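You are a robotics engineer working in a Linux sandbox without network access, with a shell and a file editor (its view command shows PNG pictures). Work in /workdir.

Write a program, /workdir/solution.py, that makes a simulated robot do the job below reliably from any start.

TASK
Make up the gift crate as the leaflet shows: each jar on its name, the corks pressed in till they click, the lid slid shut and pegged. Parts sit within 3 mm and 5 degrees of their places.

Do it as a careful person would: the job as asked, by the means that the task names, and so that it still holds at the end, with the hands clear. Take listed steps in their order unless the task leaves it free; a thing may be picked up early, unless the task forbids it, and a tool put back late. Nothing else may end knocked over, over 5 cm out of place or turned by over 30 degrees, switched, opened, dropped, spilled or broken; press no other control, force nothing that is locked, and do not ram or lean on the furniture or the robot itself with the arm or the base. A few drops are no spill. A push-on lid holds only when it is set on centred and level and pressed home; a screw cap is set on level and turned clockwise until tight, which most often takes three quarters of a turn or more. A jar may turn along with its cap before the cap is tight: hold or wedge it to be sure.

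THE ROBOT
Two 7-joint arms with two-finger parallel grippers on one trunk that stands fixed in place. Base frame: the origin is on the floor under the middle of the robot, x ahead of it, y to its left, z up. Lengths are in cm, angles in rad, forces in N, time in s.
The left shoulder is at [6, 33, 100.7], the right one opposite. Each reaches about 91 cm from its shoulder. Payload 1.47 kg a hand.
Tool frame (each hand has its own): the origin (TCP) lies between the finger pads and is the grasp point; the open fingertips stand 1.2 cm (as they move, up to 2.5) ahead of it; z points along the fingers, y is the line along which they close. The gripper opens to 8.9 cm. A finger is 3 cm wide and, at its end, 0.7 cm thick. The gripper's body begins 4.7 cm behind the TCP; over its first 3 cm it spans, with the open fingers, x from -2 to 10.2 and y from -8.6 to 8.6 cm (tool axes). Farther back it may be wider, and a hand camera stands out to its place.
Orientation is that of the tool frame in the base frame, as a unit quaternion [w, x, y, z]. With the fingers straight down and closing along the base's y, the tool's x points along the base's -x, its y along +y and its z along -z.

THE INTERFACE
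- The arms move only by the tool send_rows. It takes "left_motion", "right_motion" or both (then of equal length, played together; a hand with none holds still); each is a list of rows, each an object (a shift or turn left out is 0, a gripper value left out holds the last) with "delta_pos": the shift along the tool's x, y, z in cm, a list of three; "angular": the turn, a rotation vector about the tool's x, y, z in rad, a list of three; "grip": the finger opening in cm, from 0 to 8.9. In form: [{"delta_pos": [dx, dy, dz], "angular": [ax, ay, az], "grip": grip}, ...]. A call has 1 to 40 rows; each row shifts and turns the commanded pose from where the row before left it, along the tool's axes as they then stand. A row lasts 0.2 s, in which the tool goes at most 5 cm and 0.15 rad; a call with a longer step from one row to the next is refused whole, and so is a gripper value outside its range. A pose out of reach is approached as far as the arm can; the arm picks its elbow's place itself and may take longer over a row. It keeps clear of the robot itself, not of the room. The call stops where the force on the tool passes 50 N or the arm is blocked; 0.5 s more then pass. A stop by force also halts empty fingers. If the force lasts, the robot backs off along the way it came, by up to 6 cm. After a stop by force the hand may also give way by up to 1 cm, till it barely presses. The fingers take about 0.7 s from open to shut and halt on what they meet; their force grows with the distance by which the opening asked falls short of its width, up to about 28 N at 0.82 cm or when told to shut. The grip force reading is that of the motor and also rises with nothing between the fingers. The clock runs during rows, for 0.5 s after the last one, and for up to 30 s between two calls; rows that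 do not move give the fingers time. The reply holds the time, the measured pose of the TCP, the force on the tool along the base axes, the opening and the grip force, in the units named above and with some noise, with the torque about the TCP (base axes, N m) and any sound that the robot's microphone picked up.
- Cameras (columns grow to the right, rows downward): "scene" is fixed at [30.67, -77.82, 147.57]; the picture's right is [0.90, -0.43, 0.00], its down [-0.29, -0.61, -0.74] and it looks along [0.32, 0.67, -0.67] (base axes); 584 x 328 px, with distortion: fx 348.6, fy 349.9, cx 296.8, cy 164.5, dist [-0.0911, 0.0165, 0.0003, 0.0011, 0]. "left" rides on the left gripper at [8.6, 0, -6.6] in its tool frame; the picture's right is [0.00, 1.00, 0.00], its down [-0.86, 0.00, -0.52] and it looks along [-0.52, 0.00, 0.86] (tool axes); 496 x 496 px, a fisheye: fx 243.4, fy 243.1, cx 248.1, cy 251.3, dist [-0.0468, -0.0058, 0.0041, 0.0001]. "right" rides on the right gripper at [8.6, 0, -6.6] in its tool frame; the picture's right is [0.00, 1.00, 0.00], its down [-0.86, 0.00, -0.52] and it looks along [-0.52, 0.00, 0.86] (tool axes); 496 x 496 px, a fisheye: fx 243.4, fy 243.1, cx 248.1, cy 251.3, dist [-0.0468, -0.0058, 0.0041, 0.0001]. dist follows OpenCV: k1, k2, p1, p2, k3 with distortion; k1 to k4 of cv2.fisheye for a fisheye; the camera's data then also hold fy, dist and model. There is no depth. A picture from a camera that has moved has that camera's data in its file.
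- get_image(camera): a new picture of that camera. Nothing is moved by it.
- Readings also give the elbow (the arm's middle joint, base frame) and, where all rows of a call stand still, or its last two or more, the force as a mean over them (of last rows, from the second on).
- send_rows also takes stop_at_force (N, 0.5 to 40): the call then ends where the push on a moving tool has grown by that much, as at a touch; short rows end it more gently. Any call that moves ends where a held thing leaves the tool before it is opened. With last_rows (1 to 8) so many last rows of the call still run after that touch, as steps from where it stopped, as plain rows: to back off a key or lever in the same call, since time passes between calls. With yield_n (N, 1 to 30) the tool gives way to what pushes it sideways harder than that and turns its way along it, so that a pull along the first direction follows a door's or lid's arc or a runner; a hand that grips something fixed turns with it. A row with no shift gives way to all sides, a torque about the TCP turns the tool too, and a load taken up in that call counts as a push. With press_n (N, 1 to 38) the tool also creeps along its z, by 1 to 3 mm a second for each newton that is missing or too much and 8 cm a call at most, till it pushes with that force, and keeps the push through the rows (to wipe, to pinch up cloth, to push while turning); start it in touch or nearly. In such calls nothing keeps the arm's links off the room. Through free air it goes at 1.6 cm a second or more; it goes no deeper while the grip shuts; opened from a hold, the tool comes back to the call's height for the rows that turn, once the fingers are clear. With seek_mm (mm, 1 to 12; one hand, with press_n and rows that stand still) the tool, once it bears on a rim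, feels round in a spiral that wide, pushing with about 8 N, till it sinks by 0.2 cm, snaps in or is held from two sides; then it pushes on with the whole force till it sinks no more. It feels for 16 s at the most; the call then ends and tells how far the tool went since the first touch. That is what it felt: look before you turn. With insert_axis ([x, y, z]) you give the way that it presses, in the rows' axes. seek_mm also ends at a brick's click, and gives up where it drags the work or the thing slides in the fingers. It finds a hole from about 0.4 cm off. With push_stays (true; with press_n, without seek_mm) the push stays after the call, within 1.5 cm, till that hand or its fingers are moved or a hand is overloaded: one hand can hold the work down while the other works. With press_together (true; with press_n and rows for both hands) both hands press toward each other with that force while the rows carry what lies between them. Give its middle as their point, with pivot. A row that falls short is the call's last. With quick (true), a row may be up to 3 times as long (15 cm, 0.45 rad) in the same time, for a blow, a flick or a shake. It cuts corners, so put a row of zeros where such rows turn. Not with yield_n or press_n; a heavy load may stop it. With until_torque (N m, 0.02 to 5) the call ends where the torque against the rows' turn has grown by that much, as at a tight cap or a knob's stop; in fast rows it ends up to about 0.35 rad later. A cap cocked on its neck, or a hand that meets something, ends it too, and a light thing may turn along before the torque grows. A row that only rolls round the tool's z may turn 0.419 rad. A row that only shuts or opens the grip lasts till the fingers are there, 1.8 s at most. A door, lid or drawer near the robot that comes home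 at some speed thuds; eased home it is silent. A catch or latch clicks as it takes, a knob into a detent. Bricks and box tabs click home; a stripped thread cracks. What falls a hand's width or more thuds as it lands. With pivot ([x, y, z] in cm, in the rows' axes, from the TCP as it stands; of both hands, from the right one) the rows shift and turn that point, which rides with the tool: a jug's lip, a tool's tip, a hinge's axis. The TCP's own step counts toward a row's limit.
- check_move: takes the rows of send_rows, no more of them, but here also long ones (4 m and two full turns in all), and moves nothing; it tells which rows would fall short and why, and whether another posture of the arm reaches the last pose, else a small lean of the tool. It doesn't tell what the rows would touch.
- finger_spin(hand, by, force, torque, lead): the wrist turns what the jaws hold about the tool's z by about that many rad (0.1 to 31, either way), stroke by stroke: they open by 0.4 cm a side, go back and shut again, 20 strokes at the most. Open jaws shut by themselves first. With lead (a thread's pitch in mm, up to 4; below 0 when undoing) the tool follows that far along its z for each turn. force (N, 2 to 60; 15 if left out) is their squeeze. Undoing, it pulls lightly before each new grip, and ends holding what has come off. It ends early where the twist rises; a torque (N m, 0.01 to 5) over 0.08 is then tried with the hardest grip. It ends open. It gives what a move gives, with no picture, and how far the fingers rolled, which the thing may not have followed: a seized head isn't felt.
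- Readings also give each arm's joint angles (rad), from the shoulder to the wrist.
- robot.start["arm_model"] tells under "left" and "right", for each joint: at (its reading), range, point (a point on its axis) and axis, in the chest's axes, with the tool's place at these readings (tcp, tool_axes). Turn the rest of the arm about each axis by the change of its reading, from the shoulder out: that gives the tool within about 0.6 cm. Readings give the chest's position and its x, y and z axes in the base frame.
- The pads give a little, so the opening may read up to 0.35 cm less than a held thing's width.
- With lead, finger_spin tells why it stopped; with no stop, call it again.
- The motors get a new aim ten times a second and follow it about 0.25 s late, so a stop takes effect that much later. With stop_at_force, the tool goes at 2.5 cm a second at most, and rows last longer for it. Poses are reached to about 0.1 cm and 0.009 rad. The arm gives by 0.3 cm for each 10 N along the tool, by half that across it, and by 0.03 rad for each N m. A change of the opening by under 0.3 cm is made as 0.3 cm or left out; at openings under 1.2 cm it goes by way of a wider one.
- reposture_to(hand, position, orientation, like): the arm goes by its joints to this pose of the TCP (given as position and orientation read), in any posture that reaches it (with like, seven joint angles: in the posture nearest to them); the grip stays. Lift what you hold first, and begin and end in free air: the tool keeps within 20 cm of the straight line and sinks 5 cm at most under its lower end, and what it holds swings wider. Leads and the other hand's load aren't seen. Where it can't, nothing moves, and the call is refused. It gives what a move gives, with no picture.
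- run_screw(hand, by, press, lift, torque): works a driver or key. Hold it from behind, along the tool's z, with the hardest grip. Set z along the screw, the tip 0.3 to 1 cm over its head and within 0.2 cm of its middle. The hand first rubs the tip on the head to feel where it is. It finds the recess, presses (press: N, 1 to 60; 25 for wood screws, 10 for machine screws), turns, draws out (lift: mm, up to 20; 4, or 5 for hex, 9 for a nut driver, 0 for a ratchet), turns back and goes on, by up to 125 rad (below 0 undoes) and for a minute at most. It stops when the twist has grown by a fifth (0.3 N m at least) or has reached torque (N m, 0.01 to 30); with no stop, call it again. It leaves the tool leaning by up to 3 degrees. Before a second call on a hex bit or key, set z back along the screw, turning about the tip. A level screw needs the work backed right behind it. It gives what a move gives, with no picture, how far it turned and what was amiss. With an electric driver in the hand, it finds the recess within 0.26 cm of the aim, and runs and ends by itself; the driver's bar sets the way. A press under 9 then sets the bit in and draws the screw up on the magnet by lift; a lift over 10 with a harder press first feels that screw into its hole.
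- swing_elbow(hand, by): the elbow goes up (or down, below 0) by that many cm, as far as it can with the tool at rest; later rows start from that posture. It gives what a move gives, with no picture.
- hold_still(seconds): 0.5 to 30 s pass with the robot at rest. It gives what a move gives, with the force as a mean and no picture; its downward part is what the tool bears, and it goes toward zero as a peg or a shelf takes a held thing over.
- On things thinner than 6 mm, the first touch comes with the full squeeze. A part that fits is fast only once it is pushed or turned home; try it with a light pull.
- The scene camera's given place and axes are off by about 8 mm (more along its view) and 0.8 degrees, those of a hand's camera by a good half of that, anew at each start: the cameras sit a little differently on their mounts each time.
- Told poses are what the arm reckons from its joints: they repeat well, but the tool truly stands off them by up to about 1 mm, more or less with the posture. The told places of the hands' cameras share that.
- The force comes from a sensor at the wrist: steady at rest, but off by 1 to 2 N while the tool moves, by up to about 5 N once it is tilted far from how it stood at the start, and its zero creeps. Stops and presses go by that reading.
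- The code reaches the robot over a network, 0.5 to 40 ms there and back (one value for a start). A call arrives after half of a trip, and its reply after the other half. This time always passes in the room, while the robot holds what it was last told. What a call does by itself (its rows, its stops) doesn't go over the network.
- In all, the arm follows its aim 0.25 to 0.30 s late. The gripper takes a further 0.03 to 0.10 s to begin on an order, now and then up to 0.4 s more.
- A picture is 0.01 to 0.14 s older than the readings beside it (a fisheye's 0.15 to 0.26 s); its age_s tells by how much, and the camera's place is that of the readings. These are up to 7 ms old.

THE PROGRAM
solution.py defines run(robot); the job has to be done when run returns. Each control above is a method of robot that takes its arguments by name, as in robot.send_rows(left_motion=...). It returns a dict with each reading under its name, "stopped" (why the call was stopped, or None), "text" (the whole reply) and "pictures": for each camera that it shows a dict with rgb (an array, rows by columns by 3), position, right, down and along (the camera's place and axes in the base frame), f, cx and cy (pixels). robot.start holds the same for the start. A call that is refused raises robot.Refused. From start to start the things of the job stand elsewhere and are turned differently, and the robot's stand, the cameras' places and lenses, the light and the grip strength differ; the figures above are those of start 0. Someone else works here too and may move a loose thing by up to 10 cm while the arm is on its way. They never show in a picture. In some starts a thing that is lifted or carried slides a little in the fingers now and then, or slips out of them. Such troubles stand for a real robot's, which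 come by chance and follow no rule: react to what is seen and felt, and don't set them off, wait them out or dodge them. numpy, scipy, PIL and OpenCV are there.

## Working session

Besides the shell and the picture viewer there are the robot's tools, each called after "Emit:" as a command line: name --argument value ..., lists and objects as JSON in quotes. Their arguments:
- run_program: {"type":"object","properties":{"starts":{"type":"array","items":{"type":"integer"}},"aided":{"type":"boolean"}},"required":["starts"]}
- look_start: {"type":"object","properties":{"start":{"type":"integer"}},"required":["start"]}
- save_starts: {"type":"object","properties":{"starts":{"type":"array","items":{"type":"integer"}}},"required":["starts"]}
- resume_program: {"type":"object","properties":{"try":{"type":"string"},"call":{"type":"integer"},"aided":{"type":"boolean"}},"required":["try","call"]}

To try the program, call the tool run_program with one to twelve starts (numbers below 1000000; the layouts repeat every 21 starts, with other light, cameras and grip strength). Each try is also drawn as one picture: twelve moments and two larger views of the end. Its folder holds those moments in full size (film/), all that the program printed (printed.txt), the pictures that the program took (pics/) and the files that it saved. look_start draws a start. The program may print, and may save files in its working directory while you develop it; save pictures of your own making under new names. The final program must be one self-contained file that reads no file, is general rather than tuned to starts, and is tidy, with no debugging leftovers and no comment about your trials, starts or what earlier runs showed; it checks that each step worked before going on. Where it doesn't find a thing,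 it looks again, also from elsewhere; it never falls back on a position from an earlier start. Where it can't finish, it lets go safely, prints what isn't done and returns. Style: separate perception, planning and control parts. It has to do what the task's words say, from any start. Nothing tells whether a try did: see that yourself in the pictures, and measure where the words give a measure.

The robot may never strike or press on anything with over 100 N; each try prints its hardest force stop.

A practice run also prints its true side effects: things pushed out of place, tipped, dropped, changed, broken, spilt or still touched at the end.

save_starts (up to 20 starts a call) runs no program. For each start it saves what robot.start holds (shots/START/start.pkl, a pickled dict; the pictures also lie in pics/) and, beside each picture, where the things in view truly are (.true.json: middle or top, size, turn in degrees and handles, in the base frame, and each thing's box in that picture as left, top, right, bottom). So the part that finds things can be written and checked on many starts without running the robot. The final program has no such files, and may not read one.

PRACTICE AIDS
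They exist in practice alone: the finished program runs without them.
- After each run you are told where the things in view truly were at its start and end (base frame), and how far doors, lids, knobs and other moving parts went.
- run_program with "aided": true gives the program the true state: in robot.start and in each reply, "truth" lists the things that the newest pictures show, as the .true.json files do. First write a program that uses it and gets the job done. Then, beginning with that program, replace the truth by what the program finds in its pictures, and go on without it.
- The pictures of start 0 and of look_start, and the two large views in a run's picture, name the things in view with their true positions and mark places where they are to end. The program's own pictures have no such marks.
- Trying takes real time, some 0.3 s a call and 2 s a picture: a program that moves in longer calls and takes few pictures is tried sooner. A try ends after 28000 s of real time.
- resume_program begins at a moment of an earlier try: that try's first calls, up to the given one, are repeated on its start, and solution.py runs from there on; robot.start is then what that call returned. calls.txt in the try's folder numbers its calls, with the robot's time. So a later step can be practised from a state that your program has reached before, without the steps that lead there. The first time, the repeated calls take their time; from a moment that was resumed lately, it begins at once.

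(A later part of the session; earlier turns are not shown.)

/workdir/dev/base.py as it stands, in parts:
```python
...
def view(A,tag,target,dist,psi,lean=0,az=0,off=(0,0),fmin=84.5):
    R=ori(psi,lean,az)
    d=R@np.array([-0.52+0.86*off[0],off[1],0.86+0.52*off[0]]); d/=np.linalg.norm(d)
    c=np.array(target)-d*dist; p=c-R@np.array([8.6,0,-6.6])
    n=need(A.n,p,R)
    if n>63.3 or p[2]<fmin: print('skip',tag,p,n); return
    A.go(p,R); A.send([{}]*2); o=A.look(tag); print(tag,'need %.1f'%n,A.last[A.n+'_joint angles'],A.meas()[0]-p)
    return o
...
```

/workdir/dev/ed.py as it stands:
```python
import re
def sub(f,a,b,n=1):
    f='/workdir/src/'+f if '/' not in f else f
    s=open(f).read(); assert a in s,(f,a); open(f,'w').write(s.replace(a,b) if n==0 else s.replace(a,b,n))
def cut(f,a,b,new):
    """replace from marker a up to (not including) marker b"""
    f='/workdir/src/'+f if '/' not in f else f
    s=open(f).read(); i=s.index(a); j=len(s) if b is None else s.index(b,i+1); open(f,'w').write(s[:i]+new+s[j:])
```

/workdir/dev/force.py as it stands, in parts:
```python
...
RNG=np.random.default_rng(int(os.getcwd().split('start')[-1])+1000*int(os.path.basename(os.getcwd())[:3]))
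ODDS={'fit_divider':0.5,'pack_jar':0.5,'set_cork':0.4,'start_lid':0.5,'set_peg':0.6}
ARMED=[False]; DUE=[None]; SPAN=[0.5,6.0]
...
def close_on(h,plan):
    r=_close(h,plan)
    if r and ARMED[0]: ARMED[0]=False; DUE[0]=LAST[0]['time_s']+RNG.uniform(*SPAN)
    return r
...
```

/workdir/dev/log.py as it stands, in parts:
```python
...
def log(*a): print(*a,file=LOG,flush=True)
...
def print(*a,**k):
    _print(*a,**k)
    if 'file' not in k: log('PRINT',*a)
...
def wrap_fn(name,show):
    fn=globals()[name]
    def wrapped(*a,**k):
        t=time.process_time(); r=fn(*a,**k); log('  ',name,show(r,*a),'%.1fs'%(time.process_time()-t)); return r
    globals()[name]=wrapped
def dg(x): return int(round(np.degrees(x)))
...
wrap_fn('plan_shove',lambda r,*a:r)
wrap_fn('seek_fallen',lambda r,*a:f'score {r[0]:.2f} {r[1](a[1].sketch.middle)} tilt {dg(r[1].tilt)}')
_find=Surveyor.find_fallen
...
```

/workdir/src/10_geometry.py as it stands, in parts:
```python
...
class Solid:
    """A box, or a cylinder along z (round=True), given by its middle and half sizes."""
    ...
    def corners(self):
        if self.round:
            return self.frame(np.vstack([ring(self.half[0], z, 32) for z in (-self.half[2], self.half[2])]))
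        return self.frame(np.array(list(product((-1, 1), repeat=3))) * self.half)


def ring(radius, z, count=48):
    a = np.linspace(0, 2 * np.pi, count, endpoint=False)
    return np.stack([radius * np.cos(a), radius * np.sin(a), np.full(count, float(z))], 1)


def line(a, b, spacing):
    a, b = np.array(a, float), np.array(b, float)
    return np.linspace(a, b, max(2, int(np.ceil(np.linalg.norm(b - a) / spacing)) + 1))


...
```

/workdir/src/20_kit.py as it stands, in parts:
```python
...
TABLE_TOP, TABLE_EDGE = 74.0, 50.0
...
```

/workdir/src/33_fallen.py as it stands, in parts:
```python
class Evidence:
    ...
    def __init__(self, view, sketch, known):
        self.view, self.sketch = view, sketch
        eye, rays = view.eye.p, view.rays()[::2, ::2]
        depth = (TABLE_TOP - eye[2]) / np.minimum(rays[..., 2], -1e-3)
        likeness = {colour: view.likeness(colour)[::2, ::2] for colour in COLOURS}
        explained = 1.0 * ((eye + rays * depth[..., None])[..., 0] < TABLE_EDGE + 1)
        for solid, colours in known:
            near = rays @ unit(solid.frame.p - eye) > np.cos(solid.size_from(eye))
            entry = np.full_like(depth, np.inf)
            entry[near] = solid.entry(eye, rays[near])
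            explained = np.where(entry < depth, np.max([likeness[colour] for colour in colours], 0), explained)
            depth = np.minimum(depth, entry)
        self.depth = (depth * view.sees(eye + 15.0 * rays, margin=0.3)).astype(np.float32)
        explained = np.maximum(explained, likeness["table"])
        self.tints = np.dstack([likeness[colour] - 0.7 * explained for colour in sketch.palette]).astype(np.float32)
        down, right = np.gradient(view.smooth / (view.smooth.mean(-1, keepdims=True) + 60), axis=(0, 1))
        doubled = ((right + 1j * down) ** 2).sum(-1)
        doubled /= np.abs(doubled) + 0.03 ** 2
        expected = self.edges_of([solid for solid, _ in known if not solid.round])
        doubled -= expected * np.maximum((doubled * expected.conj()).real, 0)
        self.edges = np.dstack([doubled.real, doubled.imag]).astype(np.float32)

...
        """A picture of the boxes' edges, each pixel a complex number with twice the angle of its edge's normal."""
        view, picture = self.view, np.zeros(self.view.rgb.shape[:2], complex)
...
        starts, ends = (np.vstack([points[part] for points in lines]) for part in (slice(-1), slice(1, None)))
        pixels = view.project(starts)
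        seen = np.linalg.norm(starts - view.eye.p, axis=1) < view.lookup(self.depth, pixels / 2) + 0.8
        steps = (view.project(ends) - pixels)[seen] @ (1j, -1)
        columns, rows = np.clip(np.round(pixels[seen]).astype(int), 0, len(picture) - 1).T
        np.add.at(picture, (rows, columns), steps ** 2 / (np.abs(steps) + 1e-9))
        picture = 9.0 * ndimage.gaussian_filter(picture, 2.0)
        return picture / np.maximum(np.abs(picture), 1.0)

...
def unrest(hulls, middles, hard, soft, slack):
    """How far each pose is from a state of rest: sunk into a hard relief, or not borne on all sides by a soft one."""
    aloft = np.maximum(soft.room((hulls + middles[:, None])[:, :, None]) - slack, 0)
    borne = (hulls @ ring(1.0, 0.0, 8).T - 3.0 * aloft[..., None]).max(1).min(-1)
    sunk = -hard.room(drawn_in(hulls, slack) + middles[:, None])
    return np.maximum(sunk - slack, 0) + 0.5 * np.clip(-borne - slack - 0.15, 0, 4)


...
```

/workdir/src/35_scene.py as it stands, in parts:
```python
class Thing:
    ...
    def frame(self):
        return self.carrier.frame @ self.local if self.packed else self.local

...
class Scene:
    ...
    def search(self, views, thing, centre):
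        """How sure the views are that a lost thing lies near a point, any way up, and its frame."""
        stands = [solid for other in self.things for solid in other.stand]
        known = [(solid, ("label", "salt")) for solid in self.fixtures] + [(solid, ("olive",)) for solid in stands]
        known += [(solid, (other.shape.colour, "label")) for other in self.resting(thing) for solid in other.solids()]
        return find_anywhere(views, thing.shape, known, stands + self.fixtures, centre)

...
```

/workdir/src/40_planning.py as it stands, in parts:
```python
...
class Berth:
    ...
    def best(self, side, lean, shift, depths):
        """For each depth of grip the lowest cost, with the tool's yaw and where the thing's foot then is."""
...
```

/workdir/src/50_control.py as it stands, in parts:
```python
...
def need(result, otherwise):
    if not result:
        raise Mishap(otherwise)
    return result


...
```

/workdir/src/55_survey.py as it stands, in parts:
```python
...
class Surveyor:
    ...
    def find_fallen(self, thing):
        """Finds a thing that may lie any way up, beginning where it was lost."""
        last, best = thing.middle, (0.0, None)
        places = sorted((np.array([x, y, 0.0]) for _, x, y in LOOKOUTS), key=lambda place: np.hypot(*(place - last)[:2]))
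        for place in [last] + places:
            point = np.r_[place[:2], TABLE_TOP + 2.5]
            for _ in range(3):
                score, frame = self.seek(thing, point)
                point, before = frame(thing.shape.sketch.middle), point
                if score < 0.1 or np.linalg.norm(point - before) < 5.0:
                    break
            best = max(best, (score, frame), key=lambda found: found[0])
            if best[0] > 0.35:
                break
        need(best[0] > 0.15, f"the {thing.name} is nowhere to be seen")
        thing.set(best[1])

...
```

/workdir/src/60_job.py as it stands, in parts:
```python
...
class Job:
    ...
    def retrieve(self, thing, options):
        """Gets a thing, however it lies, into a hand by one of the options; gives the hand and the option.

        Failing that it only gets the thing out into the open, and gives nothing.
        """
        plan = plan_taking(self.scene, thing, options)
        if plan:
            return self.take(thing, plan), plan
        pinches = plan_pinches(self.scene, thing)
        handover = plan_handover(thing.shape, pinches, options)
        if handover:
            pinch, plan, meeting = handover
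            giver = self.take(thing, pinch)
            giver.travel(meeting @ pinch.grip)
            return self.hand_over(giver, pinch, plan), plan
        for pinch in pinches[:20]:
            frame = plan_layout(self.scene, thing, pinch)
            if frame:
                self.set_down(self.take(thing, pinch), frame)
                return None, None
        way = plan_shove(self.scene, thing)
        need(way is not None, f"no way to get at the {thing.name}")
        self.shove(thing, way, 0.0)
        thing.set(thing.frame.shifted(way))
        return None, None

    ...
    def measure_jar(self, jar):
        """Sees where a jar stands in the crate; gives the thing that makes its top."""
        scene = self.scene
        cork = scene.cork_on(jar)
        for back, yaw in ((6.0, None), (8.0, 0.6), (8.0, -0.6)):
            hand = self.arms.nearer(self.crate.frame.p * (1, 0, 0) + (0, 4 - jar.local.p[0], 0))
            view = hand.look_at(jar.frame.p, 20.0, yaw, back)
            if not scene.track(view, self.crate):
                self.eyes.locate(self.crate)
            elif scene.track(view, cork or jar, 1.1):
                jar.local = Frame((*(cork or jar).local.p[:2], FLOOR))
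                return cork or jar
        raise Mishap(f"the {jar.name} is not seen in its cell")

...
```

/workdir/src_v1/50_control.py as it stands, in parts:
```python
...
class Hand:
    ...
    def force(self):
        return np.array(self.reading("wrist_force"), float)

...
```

View /workdir/v/a.png

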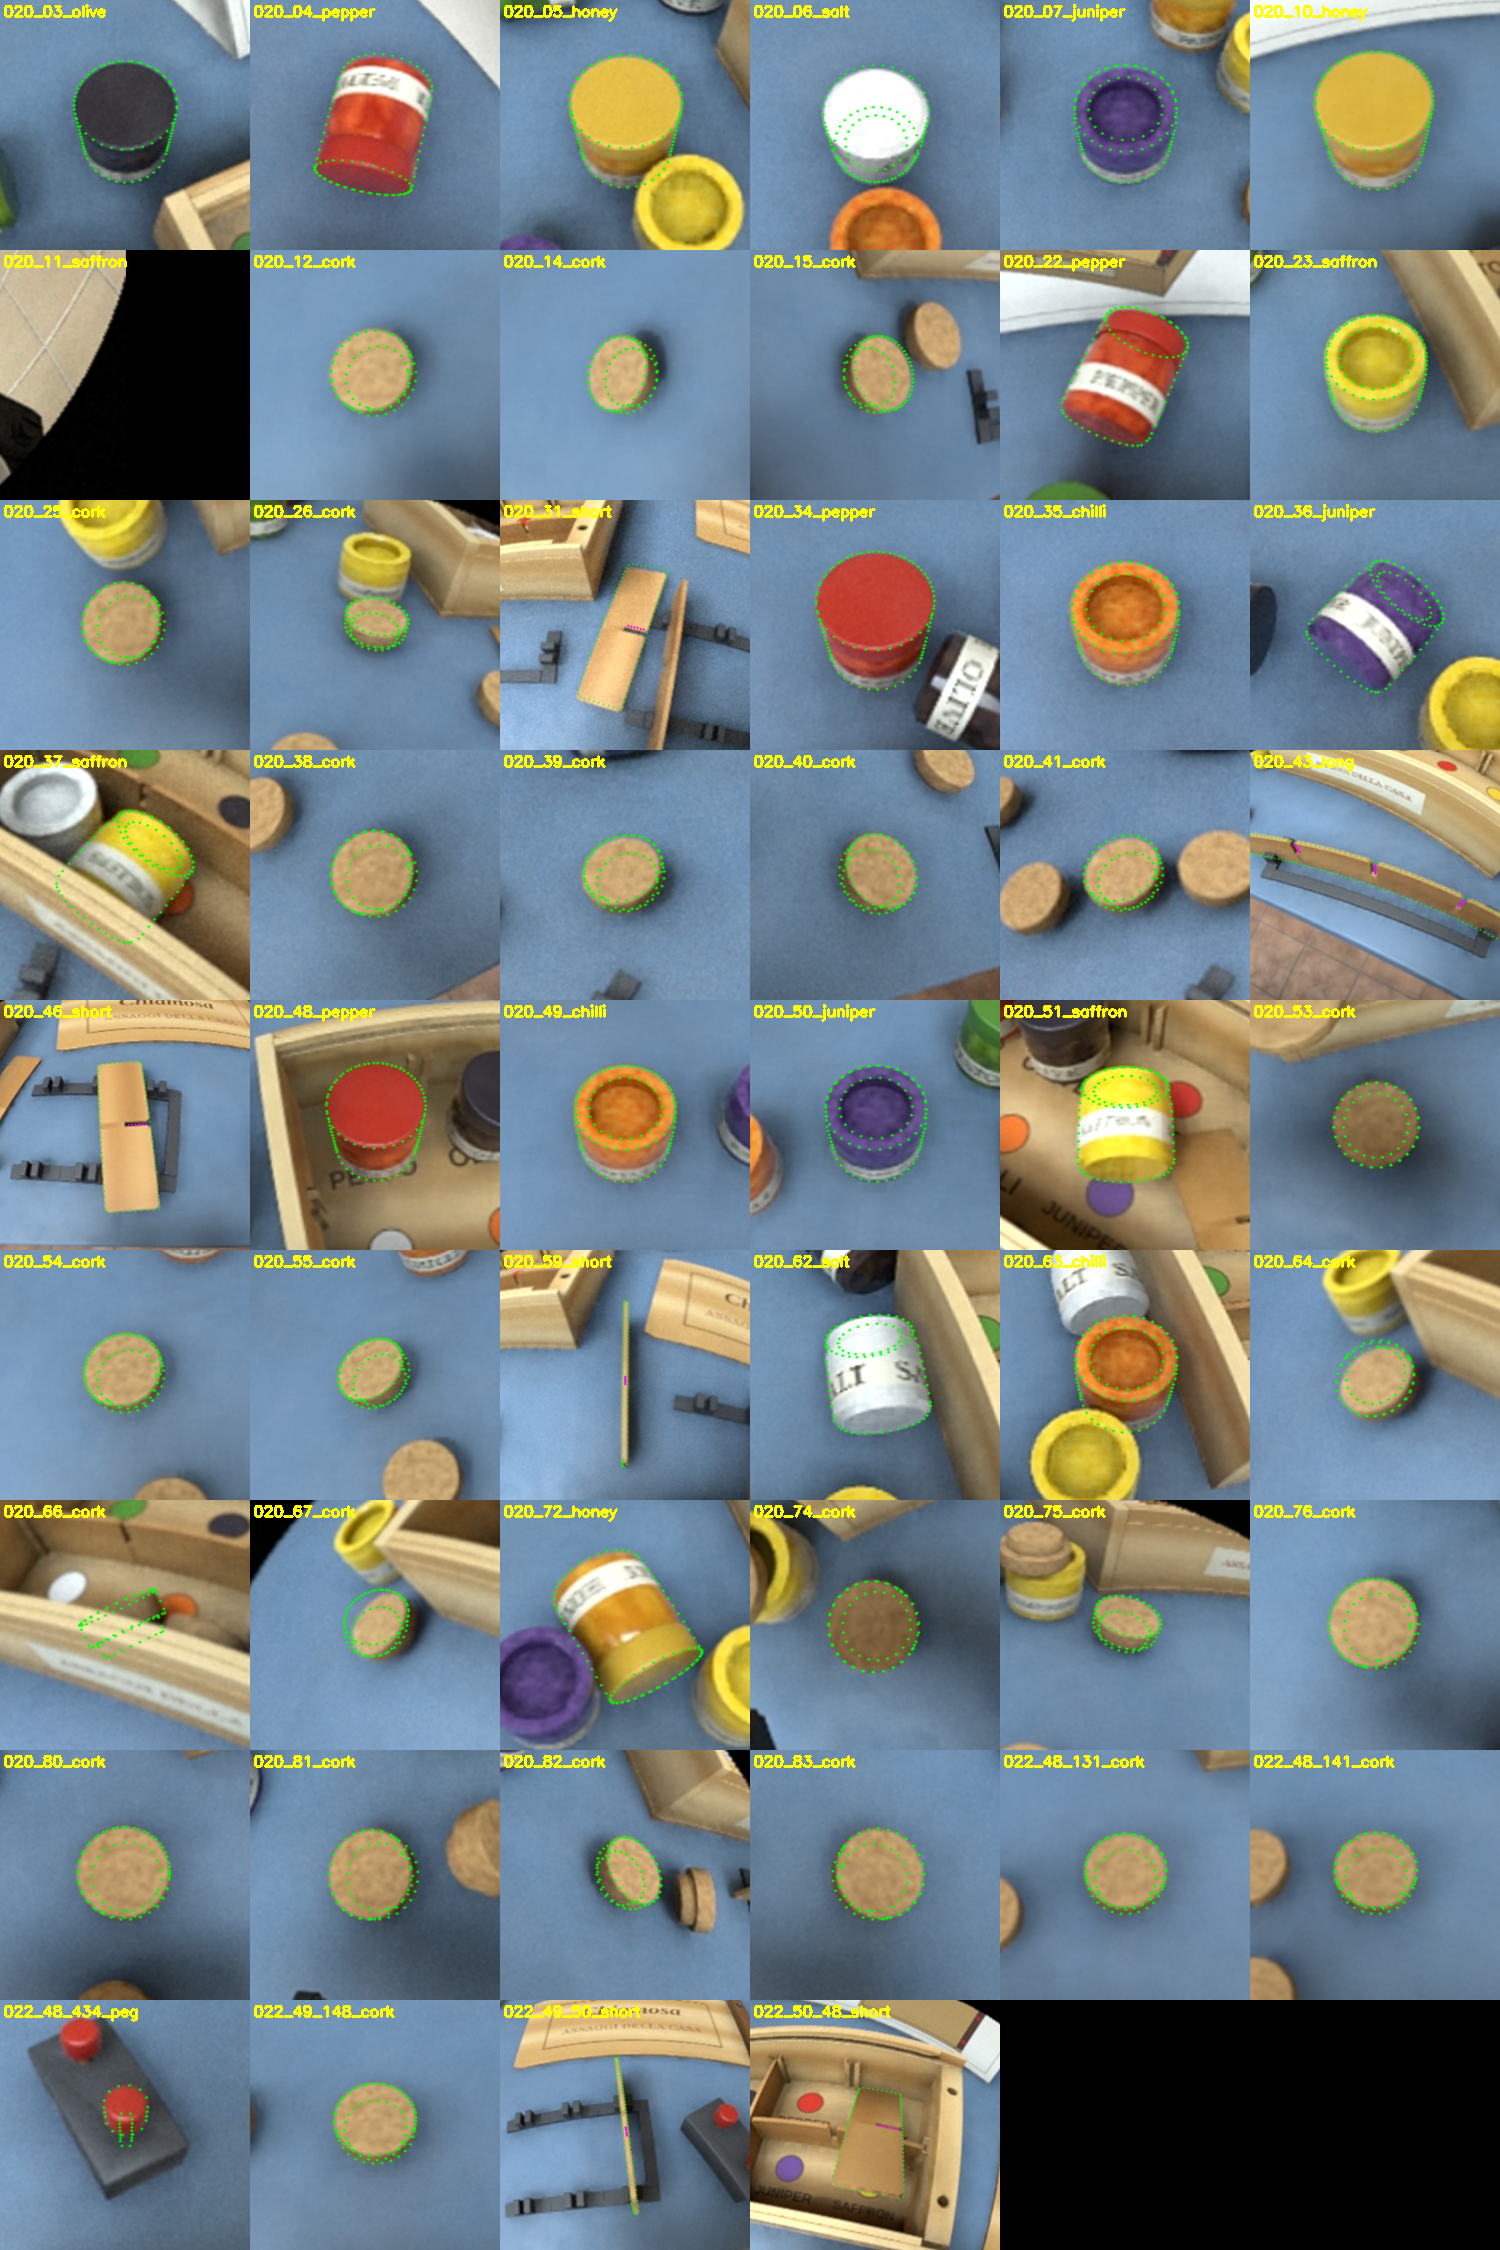

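```bash
cd /workdir && export OMP_NUM_THREADS=1 && python3 - <<'E'
exec(open('/workdir/dev/ed.py').read())
f='src/33_fallen.py'
sub(f,"self.edges_of([solid for solid, _ in known if not solid.round])","self.edges_of([solid for solid, _ in known])")
sub(f,'''    def edges_of(self, boxes):
        """A picture of the boxes' edges,''','''    def edges_of(self, solids):
        """A picture of the solids' edges,''')
sub(f,'''        lines = [line(corners[k], corners[k | bit], 0.06) for corners in map(Solid.corners, boxes)
                 for k, bit in product(range(8), (1, 2, 4)) if not k & bit]
''','''        lines = [line(a, b, 0.06) for solid in solids for a, b in solid.edges(view.eye.p)]
''')
sub(f,"return np.maximum(sunk - slack, 0) + 0.5","return 1.5 * np.maximum(sunk - slack, 0) + 0.5")
sub('src/10_geometry.py','''        return self.frame(np.array(list(product((-1, 1), repeat=3))) * self.half)
''','''        return self.frame(np.array(list(product((-1, 1), repeat=3))) * self.half)

    def edges(self, eye):
        """Pairs of corners; of a cylinder, along its two rims and down its sides as seen from the eye."""
        corners = self.corners()
        if not self.round:
            return [corners[[k, k | bit]] for k, bit in product(range(8), (1, 2, 4)) if not k & bit]
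        rims, nearest = corners.reshape(2, 32, 3), np.linalg.norm(corners - eye, axis=1).argmin()
        return [rim[[k - 1, k]] for rim in rims for k in range(32)] + [rims[:, (nearest + k) % 32] for k in (-7, 7)]
''')
E
V=1 FP=1 timeout 570 python3 dev/t_seek.py 022_ | sed -E 's/true.*far [0-9]+//' | paste - - | cut -c1-190
```

```text
25 good of 28 [0.327 0.469 0.648]	022_48_103_juniper sc0.59 z76.1 tilt0  11s FP 0.00 at [-19.  -0.   5.] d3
022_48_114_juniper sc0.65 z76.1 tilt0  11s FP 0.00 at [-3.  6. 10.] d19	022_48_131_cork sc0.83 z75.0 tilt0 crate [-19.9 -12.4   1. ] 10s FP 0.00 at [-32. -23.   1.] d17
022_48_141_cork sc0.83 z75.0 tilt0 crate [-26.5 -12.6   1. ] 10s FP 0.00 at [-38. -23.   1.] d16	022_48_155_cork sc0.86 z75.0 tilt0 crate [-19.  -13.9   1. ] 9s FP 0.01 at [-4. -3.  6.] d19
022_48_195_peg sc0.44 z76.7 tilt0  9s FP 0.01 at [ 49. -15.   2.] d4	022_48_24_long sc0.65 z76.1 tilt0  15s FP 0.07 at [  2. -22.   2.] d7
022_48_40_short sc0.63 z76.2 tilt0  9s FP 0.11 at [ 23. -21.   1.] d9	022_48_434_peg sc0.45 z76.7 tilt0  10s FP 0.23 at [ 46. -12.   3.] d4
022_48_63_olive sc0.50 z82.6 tilt0  9s FP 0.02 at [ 6. 16.  5.] d19	022_48_82_honey sc0.83 z76.7 tilt0  9s FP -0.00 at [-6.  6. 11.] d18
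022_49_108_chilli sc0.75 z80.3 tilt0  11s FP 0.01 at [-1.  8. 11.] d23	022_49_123_juniper sc0.72 z76.1 tilt0  10s FP 0.00 at [-9.  6. 10.] d18
022_49_148_cork sc0.84 z75.0 tilt0 crate [-36.3  -8.5   1. ] 9s FP 0.00 at [-50. -19.   1.] d17	022_49_174_lid sc0.86 z75.0 tilt0  14s FP 0.00 at [26. -2.  6.] d13
022_49_190_peg sc0.65 z74.6 tilt80  9s FP 0.01 at [ 43. -14.   1.] d8	022_49_35_short sc0.84 z74.2 tilt90  8s FP 0.05 at [1. 1. 2.] d20
022_49_50_short sc0.65 z76.7 tilt9  8s FP 0.24 at [ 34. -24.   2.] d9	022_49_67_olive sc0.65 z76.7 tilt0  9s FP 0.02 at [-15.  21.   7.] d26
022_49_77_olive sc0.70 z76.7 tilt0  8s FP -0.00 at [-27.  -7.   3.] d18	022_49_97_salt sc0.69 z76.1 tilt0  10s FP -0.00 at [-31. -14.   3.] d17
022_50_27_long sc0.61 z76.1 tilt0  15s FP 0.08 at [  5. -24.   2.] d9	022_50_48_short sc0.20 z77.9 tilt90  9s FP 0.06 at [ 4. -5.  3.] d7
022_51_38_short sc0.33 z77.3 tilt68  8s FP 0.09 at [-2.  1.  3.] d9	022_52_32_long sc0.52 z74.4 tilt100  14s FP 0.07 at [ -4. -21.   2.] d10
022_52_39_long sc0.45 z74.3 tilt100  14s FP 0.05 at [ -6. -22.   2.] d12	022_52_45_long sc0.51 z74.4 tilt91  15s FP 0.10 at [ 14. -20.   2.] d14
022_53_26_long sc0.63 z76.1 tilt0  14s FP 0.09 at [ -8. -19.   2.] d8	
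```

```bash
cd /workdir && export OMP_NUM_THREADS=1 && python3 - <<'E'
exec(open('/workdir/dev/ed.py').read())
f='src/33_fallen.py'
sub(f,"""    return 1.5 * np.maximum(sunk - slack, 0) + 0.5 * np.clip(-borne - slack - 0.15, 0, 4)""","""    borne = np.minimum(borne, 2.0 * (middles[:, 0] - TABLE_EDGE))
    return 1.5 * np.maximum(sunk - slack, 0) + 0.5 * np.clip(-borne - slack - 0.15, 0, 4)""")
f='src/55_survey.py'
sub(f,"if best[0] > 0.35:","if best[0] > 0.17:")
sub(f,"need(best[0] > 0.15,","need(best[0] > 0.08,")
sub(f,"if score < 0.1 or np","if score < 0.08 or np")
f='dev/log.py'
sub(f,"""wrap_fn('seek_fallen',lambda r,*a:f'score {r[0]:.2f} {r[1](a[1].sketch.middle)} tilt {dg(r[1].tilt)}')""","""wrap_fn('find_anywhere',lambda r,*a:f'score {r[0]:.2f} {r[1](a[1].sketch.middle)} tilt {dg(r[1].tilt)}')""")
sub('dev/force.py',"RNG.uniform(*SPAN)","max(RNG.uniform(*SPAN),RNG.uniform(*SPAN))")
sub('dev/force.py',"ODDS={'fit_divider':0.5,'pack_jar':0.5,'set_cork':0.4,","ODDS={'fit_divider':0.35,'pack_jar':0.6,'set_cork':0.6,")
E
timeout 500 python3 dev/t_plan.py 3 2>&1 | tail -8; dev/b.sh log force
```

```text
start13 [70. -6.] -94 d0.1 d0.3 d0.3 d0.3 l1.9 l0.7 l0.8 l2.6 l3.6 l2.5 l2.9 > r3.7 l0.9 r0.0 l0.2 l2.3 lidr0.2 r0.5 r0.5 17s
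start15 [72. -6.] -80 drag d0.2 d0.3 d0.2 d0.2 l3.0 l0.8 l1.0 l2.7 l3.8 l2.9 > r2.0 > r3.6 l0.9 r0.0 r0.5 l2.7 lidr0.2 r0.6 r0.5 22s
start23 [72. -3.] -85 drag d0.4 d0.4 d0.3 d0.3 l2.0 l0.5 l1.2 l2.6 l3.6 l2.6 > r2.0 > r3.6 l0.9 l0.1 l0.2 l2.3 lidr0.1 r0.6 r0.5 18s
start6 [71.  0.] -83 drag d0.4 d0.5 d0.3 d0.3 l2.6 l0.3 l1.0 l2.8 l3.6 l2.0 l2.9 > r3.6 l0.9 l0.2 l0.1 l2.2 lidr0.1 r0.6 r0.5 17s
start8 [72. -4.] -84 drag d0.3 d0.4 d0.3 d0.3 l2.5 l0.7 l0.8 l2.6 l3.6 l2.5 > r2.0 > r3.7 l0.9 l0.1 l0.6 l2.8 lidr0.1 r0.6 r0.5 19s
```

Emit:
run_program --starts '[50,51,52,53,54,55]' --aided true

```text
start 50: the program ran to its end; ended at 5066 s after 2006 calls; force stops 0; side effects: taster saffron broken; picture: runs/023_start50/film.png
truly, at the start (base frame, cm): gift crate middle [72.2, -4.2, 77.7], turned -88.0 degrees; long divider middle [57.1, -9.1, 76.2], turned -67.0 degrees; short divider middle [58.1, -27.1, 76.2], turned -2.0 degrees; short divider middle [57.9, -31.5, 76.2], turned -2.0 degrees; short divider middle [57.7, -35.9, 76.2], turned -2.0 degrees; pesto jar middle [83.6, 35.3, 76.6], turned -98.0 degrees; olive jar middle [74.6, 33.8, 76.6], turned -97.0 degrees; pepper jar middle [77.9, 26.2, 76.6], turned -77.0 degrees; honey jar middle [74.6, 17.8, 76.6], turned -63.0 degrees; salt jar middle [67.2, 40.8, 76.1], turned -112.0 degrees; chilli jar middle [67.0, 30.6, 76.1], turned -108.0 degrees; juniper jar middle [67.4, 22.0, 76.1], turned -91.0 degrees; saffron jar middle [66.3, 14.7, 76.1], turned -109.0 degrees; sliding lid middle [74.1, -38.1, 75.0], turned -90.0 degrees; lid peg middle [57.2, -48.8, 76.6], turned -68.0 degrees; lid peg middle [60.9, -47.3, 76.6], turned -68.0 degrees
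truly, at the end (base frame, cm): gift crate middle [73.3, -4.1, 77.7], turned -80.0 degrees; saffron jar middle [-335.1, -792.9, -5999.4], turned -16.0 degrees; sliding lid middle [73.4, -4.5, 81.4], turned -81.0 degrees; lid peg middle [71.5, -17.8, 81.5], turned 102.0 degrees; lid peg middle [79.4, -16.5, 81.4], turned -53.0 degrees; cork middle [53.1, 24.3, 75.0], turned -129.0 degrees; peg block middle [59.1, -48.1, 75.3], turned 21.0 degrees; divider rack middle [57.9, -31.6, 74.8], turned -3.0 degrees; divider rest middle [57.1, -9.1, 74.8], turned -67.0 degrees
gave up the honey jar
gave up the honey jar
gave up the saffron jar
gave up the saffron jar
gave up the saffron jar's cork
gave up the saffron jar's cork
gave up the last check of the jars
gave up the last check of the jars
gave up the last check of the jars
The crate is made up.
cpu 809 pics 549 calls 2006

start 51: the program ran to its end; ended at 3729 s after 1394 calls; force stops 0; side effects: none; picture: runs/023_start51/film.png
truly, at the start (base frame, cm): gift crate middle [70.4, -4.8, 77.7], turned -87.0 degrees; long divider middle [57.7, -2.9, 76.2], turned -88.0 degrees; short divider middle [57.7, -28.3, 76.2], turned 3.0 degrees; short divider middle [57.9, -32.7, 76.2], turned 3.0 degrees; short divider middle [58.1, -37.1, 76.2], turned 3.0 degrees; pesto jar middle [76.9, 40.9, 76.6], turned -105.0 degrees; olive jar middle [82.0, 28.9, 76.6], turned -123.0 degrees; pepper jar middle [75.1, 23.7, 76.6], turned -99.0 degrees; honey jar middle [77.8, 16.4, 76.6], turned -63.0 degrees; salt jar middle [69.6, 37.1, 76.1], turned -99.0 degrees; chilli jar middle [70.2, 30.1, 76.1], turned -88.0 degrees; juniper jar middle [65.9, 22.9, 76.1], turned -74.0 degrees; saffron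 jar middle [70.5, 14.3, 76.1], turned -97.0 degrees; sliding lid middle [77.0, -38.3, 75.0], turned -90.0 degrees; lid peg middle [53.4, -43.8, 76.6], turned -92.0 degrees; lid peg middle [57.4, -43.9, 76.6], turned -92.0 degrees
truly, at the end (base frame, cm): gift crate middle [70.3, -4.6, 77.7], turned -87.0 degrees; sliding lid middle [70.3, -5.1, 81.4], turned -87.0 degrees; lid peg middle [66.9, -18.0, 81.5], turned 139.0 degrees; lid peg middle [74.9, -17.6, 81.4], turned -82.0 degrees; cork middle [57.4, 37.1, 75.0], turned -64.0 degrees; peg block middle [55.4, -43.9, 75.3], turned -2.0 degrees; divider rack middle [57.9, -32.7, 74.8], turned 3.0 degrees; divider rest middle [57.7, -2.9, 74.8], turned -88.0 degrees
gave up the salt jar
gave up the salt jar
gave up the salt jar's cork
gave up the salt jar's cork
gave up the last check of the jars
The crate is made up.
cpu 887 pics 453 calls 1394

start 52: the program ran to its end; ended at 2131 s after 930 calls; force stops 0; side effects: none; picture: runs/023_start52/film.png
truly, at the start (base frame, cm): gift crate middle [72.0, -4.6, 77.7], turned -93.0 degrees; long divider middle [54.4, -8.2, 76.2], turned -98.0 degrees; short divider middle [57.0, -27.6, 76.2], turned 4.0 degrees; short divider middle [57.3, -32.0, 76.2], turned 4.0 degrees; short divider middle [57.6, -36.4, 76.2], turned 4.0 degrees; pesto jar middle [83.4, 34.5, 76.6], turned -68.0 degrees; olive jar middle [82.5, 20.8, 76.6], turned -70.0 degrees; pepper jar middle [75.4, 26.7, 76.6], turned -86.0 degrees; honey jar middle [88.0, 12.6, 76.6], turned -124.0 degrees; salt jar middle [70.3, 38.3, 76.1], turned -119.0 degrees; chilli jar middle [68.7, 28.8, 76.1], turned -74.0 degrees; juniper jar middle [65.9, 21.8, 76.1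], turned -70.0 degrees; saffron jar middle [72.7, 19.4, 76.1], turned -107.0 degrees; sliding lid middle [77.1, -37.0, 75.0], turned -89.0 degrees; lid peg middle [57.6, -43.9, 76.6], turned -79.0 degrees; lid peg middle [61.5, -43.1, 76.6], turned -79.0 degrees
truly, at the end (base frame, cm): gift crate middle [70.4, -4.9, 77.7], turned -92.0 degrees; long divider middle [70.4, -4.4, 76.4], turned -92.0 degrees; short divider middle [70.4, -4.5, 76.4], turned -2.0 degrees; short divider middle [70.2, -10.9, 76.4], turned -2.0 degrees; short divider middle [70.6, 2.0, 76.4], turned -2.0 degrees; pesto jar middle [73.9, 5.1, 77.2], turned 4.0 degrees; olive jar middle [73.8, -1.4, 77.2], turned -84.0 degrees; pepper jar middle [73.5, -7.8, 77.2], turned -103.0 degrees; salt jar middle [67.6, 5.2, 76.7], turned 101.0 degrees; chilli jar middle [67.3, -1.1, 76.7], turned -76.0 degrees; juniper jar middle [67.3, -7.5, 76.7], turned -78.0 degrees; sliding lid middle [70.3, -5.2, 81.4], turned -92.0 degrees; lid peg middle [57.6, -43.8, 76.6], turned -79.0 degrees; lid peg middle [72.6, -20.2, 74.6], turned 102.0 degrees; cork middle [67.3, -1.1, 79.0], turned -129.0 degrees; cork middle [67.3, -7.5, 79.0], turned -113.0 degrees
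gave up peg 1
gave up peg 2
The crate is made up.
cpu 266 pics 229 calls 930

start 53: the program ran to its end; ended at 2469 s after 1042 calls; force stops 0; side effects: none; picture: runs/023_start53/film.png
truly, at the start (base frame, cm): gift crate middle [69.1, -4.5, 77.7], turned -87.0 degrees; long divider middle [56.1, -1.2, 76.2], turned -86.0 degrees; short divider middle [58.2, -26.7, 76.2], turned -6.0 degrees; short divider middle [57.8, -31.1, 76.2], turned -6.0 degrees; short divider middle [57.3, -35.4, 76.2], turned -6.0 degrees; pesto jar middle [88.0, 38.1, 76.6], turned -77.0 degrees; olive jar middle [81.8, 31.0, 76.6], turned -72.0 degrees; pepper jar middle [84.7, 23.6, 76.6], turned -118.0 degrees; honey jar middle [76.4, 15.6, 76.6], turned -73.0 degrees; salt jar middle [74.7, 40.8, 76.1], turned -104.0 degrees; chilli jar middle [68.2, 32.8, 76.1], turned -91.0 degrees; juniper jar middle [72.1, 24.4, 76.1], turned -91.0 degrees; saffron jar middle [68.2, 16.2, 76.1], turned -114.0 degrees; sliding lid middle [75.8, -37.0, 75.0], turned -96.0 degrees; lid peg middle [57.7, -43.1, 76.6], turned -109.0 degrees; lid peg middle [61.5, -44.4, 76.6], turned -109.0 degrees
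truly, at the end (base frame, cm): gift crate middle [69.0, -4.7, 77.7], turned -87.0 degrees; sliding lid middle [69.1, -5.1, 81.4], turned -87.0 degrees; lid peg middle [57.7, -43.1, 76.6], turned -109.0 degrees; lid peg middle [60.3, 42.2, 74.6], turned 129.0 degrees; divider rack middle [57.8, -31.0, 74.8], turned -6.0 degrees; peg block middle [59.6, -43.7, 75.3], turned -19.0 degrees; divider rest middle [55.9, -1.3, 74.8], turned -85.0 degrees; leaflet middle [102.7, -15.6, 87.3], turned -100.0 degrees
gave up peg 1
gave up peg 2
The crate is made up.
cpu 265 pics 234 calls 1042

start 54: the program ran to its end; ended at 2499 s after 1072 calls; force stops 0; side effects: none; picture: runs/023_start54/film.png
truly, at the start (base frame, cm): gift crate middle [72.1, -6.6, 77.7], turned -85.0 degrees; long divider middle [55.9, -10.0, 76.2], turned -101.0 degrees; short divider middle [57.8, -27.1, 76.2], turned 0.0 degrees; short divider middle [57.8, -31.5, 76.2], turned 0.0 degrees; short divider middle [57.9, -35.9, 76.2], turned 0.0 degrees; pesto jar middle [82.5, 32.0, 76.6], turned -79.0 degrees; olive jar middle [85.3, 23.6, 76.6], turned -69.0 degrees; pepper jar middle [74.8, 23.5, 76.6], turned -103.0 degrees; honey jar middle [85.4, 6.0, 76.6], turned -105.0 degrees; salt jar middle [71.8, 41.4, 76.1], turned -69.0 degrees; chilli jar middle [75.3, 30.4, 76.1], turned -116.0 degrees; juniper jar middle [67.9, 23.2, 76.1], turned -72.0 degrees; saffron jar middle [71.7, 14.0, 76.1], turned -111.0 degrees; sliding lid middle [75.7, -37.1, 75.0], turned -95.0 degrees; lid peg middle [55.1, -44.6, 76.6], turned -120.0 degrees; lid peg middle [58.6, -46.5, 76.6], turned -120.0 degrees
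truly, at the end (base frame, cm): gift crate middle [71.3, -5.4, 77.7], turned -85.0 degrees; sliding lid middle [71.4, -5.8, 81.4], turned -85.0 degrees; lid peg middle [68.6, -18.9, 81.5], turned -107.0 degrees; lid peg middle [76.5, -18.2, 81.4], turned 28.0 degrees; peg block middle [56.8, -45.5, 75.3], turned -29.0 degrees; divider rack middle [57.8, -31.5, 74.8], turned 0.0 degrees; divider rest middle [55.6, -10.0, 74.8], turned -100.0 degrees
The crate is made up.
cpu 282 pics 250 calls 1072

start 55: the program ran to its end; ended at 1925 s after 861 calls; force stops 0; side effects: none; picture: runs/023_start55/film.png
truly, at the start (base frame, cm): gift crate middle [70.4, -6.8, 77.7], turned -94.0 degrees; long divider middle [56.9, -4.8, 76.2], turned -94.0 degrees; short divider middle [57.8, -25.5, 76.2], turned 1.0 degrees; short divider middle [57.9, -29.9, 76.2], turned 1.0 degrees; short divider middle [57.9, -34.3, 76.2], turned 1.0 degrees; pesto jar middle [86.3, 34.4, 76.6], turned -74.0 degrees; olive jar middle [75.7, 32.4, 76.6], turned -85.0 degrees; pepper jar middle [78.6, 26.3, 76.6], turned -88.0 degrees; honey jar middle [76.2, 17.4, 76.6], turned -101.0 degrees; salt jar middle [66.3, 36.4, 76.1], turned -78.0 degrees; chilli jar middle [65.8, 29.5, 76.1], turned -81.0 degrees; juniper jar middle [68.9, 20.8, 76.1], turned -87.0 degrees; saffron jar middle [65.9, 12.0, 76.1], turned -103.0 degrees; sliding lid middle [80.6, -37.6, 75.0], turned -97.0 degrees; lid peg middle [55.5, -42.4, 76.6], turned -76.0 degrees; lid peg middle [59.4, -41.4, 76.6], turned -76.0 degrees
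truly, at the end (base frame, cm): gift crate middle [69.2, -6.3, 77.7], turned -91.0 degrees; sliding lid middle [69.2, -6.7, 81.4], turned -91.0 degrees; lid peg middle [65.0, -19.4, 81.5], turned -162.0 degrees; lid peg middle [73.0, -19.5, 81.4], turned -61.0 degrees; peg block middle [57.5, -41.9, 75.3], turned 14.0 degrees; divider rack middle [57.9, -30.1, 74.8], turned 1.0 degrees; divider rest middle [56.9, -4.8, 74.8], turned -94.0 degrees
The crate is made up.
cpu 223 pics 210 calls 861
```

```bash
cd /workdir && cat > dev/s2.sh <<'E'
#!/bin/bash
# per step with trouble: one line of outcomes.  dev/s2.sh run [ALL]
python3 - "$@" <<'P'
import re,sys,glob
for f in sorted(glob.glob(f'/workdir/runs/{sys.argv[1]}*/log.txt')):
    print('==',f.split('/')[-2]); cur=None; ev=[]
    def flush():
        if ev and (len(sys.argv)>2 or any(e[0] in '!G' for e in ev) or len([e for e in ev if e[0]=='F'])>1 or any(e[0] in 'LS' for e in ev)):
            out=[]
            for e in ev:
                if out and out[-1][0]==e: out[-1][1]+=1
                else: out.append([e,1])
            print(' ',cur[1],'#'+cur[2],'|',' '.join(e+(f' x{n}' if n>1 else '') for e,n in out)[:700])
        elif ev: ok.append(cur[1].replace('the ','').split()[0]+':'+''.join(e if e[0] in 'FH' else '' for e in ev))
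    ok=[]; n=0
    for l in open(f):
        if l[0]=='#': n=int(l[1:].split()[0])
        m=re.match(r'STEP (\d+) (.*) after call (\d+)',l)
        if m and (not cur or m[1]!=cur[0]): flush(); cur=m.groups(); ev=[]
        if l.startswith('DROP'): ev.append('D')
        elif l.startswith('FOUND'):
            m=re.search(r'pic (\d+) .*crate \[(.*?)\] tilt (\d+)',l); c=[round(float(x)) for x in m[2].split()]; ev.append(f'F{m[1]}({c[0]},{c[1]},{c[2]},t{m[3]})')
        elif 'PRINT Trouble' in l:
            t=l.split(': ',1)[1].strip('.\n')
            if not('slipped' in t and ev and ev[-1]=='D'): ev.append('!'+re.sub(r'\b(the|of|on|to|their|a) ','',t)[:48]+(f'#{n}' if 'nowhere' not in t and 'not seen' not in t else '')+';')
        elif l.startswith(('GAVEUP','ERROR')): ev.append('G'+l[:6])
        elif 'plan_handover' in l and 'None' not in l: ev.append('H')
        elif 'plan_layout' in l and 'None' not in l: ev.append('L')
        elif 'plan_shove' in l: ev.append('S')
    flush(); print('  ok:',' '.join(ok))
P
E
chmod +x dev/s2.sh; dev/s2.sh 023
```

```text
== 023_start50
  the honey jar #330 | D F94(10,-3,3,t90) S H !fingers met something way honey jar#375; F102(10,-2,2,t90) S H !honey jar or neighbour has moved#399; F110(10,-2,2,t90) S H !honey jar or neighbour has moved#423; F118(10,-2,3,t83) S !honey jar is not under fingers#439; S H !honey jar or neighbour has moved#453; GGAVEUP
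  the honey jar #454 | GERROR  GGAVEUP
  the saffron jar #606 | D F176(10,-4,3,t90) S F183(10,-4,3,t90) S x2 F206(10,-4,3,t90) S F220(10,-3,3,t90) S !saffron jar could not be brought over#766; F234(10,-3,3,t90) S x5 !saffron jar could not be brought over#833; S x2 F246(10,-3,3,t90) S F252(10,-3,3,t90) S x2 !saffron jar could not be brought over#896; S F260(10,-3,3,t90) S F274(10,-3,3,t90) S x3 !saffron jar could not be brought over#974; S F283(10,-3,3,t90) S F289(10,-3,3,t90) S x3 !saffron jar could not be brought over#1037; GGAVEUP
  the saffron jar #1038 | !no way get at saffron jar#1040; !saffron jar is not seen in its cell; x5 GGAVEUP
  the saffron jar's cork #1255 | D F363(-31,-15,1,t0) !crate can't be made out#1311; !crate can't be made out#1341; !crate can't be made out#1370; !crate can't be made out#1399; !crate can't be made out#1429; GGAVEUP
  the saffron jar's cork #1436 | !saffron jar is not seen in its cell; x6 GGAVEUP
  the last check of the jars #1518 | !pepper jar stays off its name#1559; !pepper jar stays off its name#1600; !pepper jar stays off its name#1641; !pepper jar stays off its name#1682; !pepper jar stays off its name#1723; !pepper jar stays off its name#1764; GGAVEUP
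  the last check of the jars #1765 | GERROR  GGAVEUP
  the last check of the jars #1772 | !saffron jar is not seen in its cell; x6 GGAVEUP
  peg 2 #1942 | D F540(29,-13,1,t82) L H
  ok: short:F36(11,-17,1,t92)H pesto:F58(-38,15,3,t0) pepper:F77(-31,6,2,t90)H salt:F129(-42,1,2,t0) chilli:F144(-30,-5,2,t90)H juniper:F157(-9,-11,2,t0) salt:F333(-21,-7,1,t0) chilli:F343(-4,-3,6,t52)H lid:F520(30,0,1,t0)
== 023_start51
  the pesto jar #197 | D F62(-19,-9,2,t90) H !pesto jar or neighbour has moved#234; F70(-21,10,3,t0) H F77(-22,-12,1,t0)
  the salt jar #412 | D !salt jar is nowhere be seen; x5 GGAVEUP
  the salt jar #949 | GERROR  GGAVEUP
  the salt jar's cork #1083 | GERROR  GGAVEUP
  the salt jar's cork #1083 | GERROR  GGAVEUP
  the last check of the jars #1231 | GERROR  GGAVEUP
  peg 2 #1310 | D F438(16,-4,2,t155) H !right arm falls short#1336; H !right arm falls short#1343; H !peg or neighbour has moved#1352; F446(16,-4,2,t152) H
  ok: short:F35(32,-13,2,t0) short:F46(8,0,4,t84)H olive:F89(-33,12,3,t2) chilli:F361(-31,1,2,t0) juniper:F372(-4,-3,7,t0) juniper:F394(-14,-12,1,t16) saffron:F406(-34,-12,1,t0)
== 023_start52
  the pesto jar #160 | D F51(-31,-1,2,t90) F57(-23,0,2,t0) S H
  the salt jar's cork #462 | D F116(-10,-3,5,t2) L
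  peg 1 #837 | D F200(18,2,1,t90) H !fingers did not close peg#865; F206(17,3,1,t90) L !peg or neighbour has moved#879; F212(17,3,1,t90) L !fingers did not close peg#897; F218(16,3,1,t82) S !no way get at peg#908; S !no way get at peg#911; GGAVEUP
  peg 2 #912 | S !no way get at peg#914; S !no way get at peg#917; S !no way get at peg#920; S !no way get at peg#923; S !no way get at peg#926; S !no way get at peg#929; GGAVEUP
  ok: olive:F72(-4,3,3,t0) salt:F90(-16,-4,2,t0) chilli:F134(-18,-12,1,t0) juniper:F148(-2,-5,7,t0) lid:F184(32,7,1,t0)
== 023_start53
  the salt jar #375 | D F101(-44,8,2,t0) F111(-42,0,2,t0)
  the salt jar's cork #558 | D F149(-10,-3,5,t0) L
  peg 1 #878 | D F221(27,-1,1,t83) H !peg does not go into its hole#940; !left arm falls short#946; !left arm falls short#951; !left arm falls short#956; !left arm falls short#961; !left arm falls short#966; GGAVEUP
  peg 2 #966 | !peg or neighbour has moved#976; !left arm falls short#982; !left arm falls short#987; !left arm falls short#992; !left arm falls short#997; !left arm falls short#1002; !left arm falls short#1007; GGAVEUP !left arm falls short#1012; !left arm falls short#1017; !left arm falls short#1022; !left arm falls short#1027; !left arm falls short#1032; !left arm falls short#1037; !left arm falls short#1042;
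  ok: short:F31(26,-13,2,t0) short:F46(-3,-1,4,t93)H pesto:F63(-41,21,3,t0) pepper:F84(-28,11,2,t90)H juniper:F125(-30,5,2,t0) saffron:F136(-18,-10,2,t0) chilli:F165(-29,-12,1,t0) juniper:F179(-17,-12,1,t0) saffron:F189(-40,-7,1,t0)
== 023_start54
  the long divider #73 | !long divider slipped out fingers#82; F30(5,-10,0,t90) H
  the pepper jar #276 | D F81(-32,4,2,t90) H !pepper jar or neighbour has moved#311; F89(-37,8,2,t0) H
  the honey jar #373 | !honey jar slipped out fingers#382; F102(-10,15,3,t4)
  peg 1 #903 | D F216(41,-16,3,t0) !peg slipped out fingers#931; F222(19,1,1,t85) L H !fingers did not close peg#965; F230(16,-11,1,t83) H !peg does not go into its hole#1020;
  ok: short:F45(17,-12,2,t0) salt:F119(-31,12,2,t180)H juniper:F140(-25,-2,2,t0) saffron:F157(1,-10,2,t90)H juniper:F180(-20,-5,1,t0)
== 023_start55
  short divider 3 #197 | !short divider or neighbour has moved#204; F60(24,-11,3,t8)
  the salt jar's cork #470 | D F126(-10,-3,5,t0) L
  peg 2 #778 | D F193(21,-2,1,t90) H !peg slipped out fingers#815; F203(-9,1,7,t78) H
  ok: long:F29(0,0,2,t3) short:F44(19,-11,4,t72)H olive:F77(-39,7,3,t0) salt:F96(-43,-3,2,t0) saffron:F115(-15,-10,2,t0) chilli:F138(-3,-3,5,t0) juniper:F148(-33,-15,1,t0)
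```

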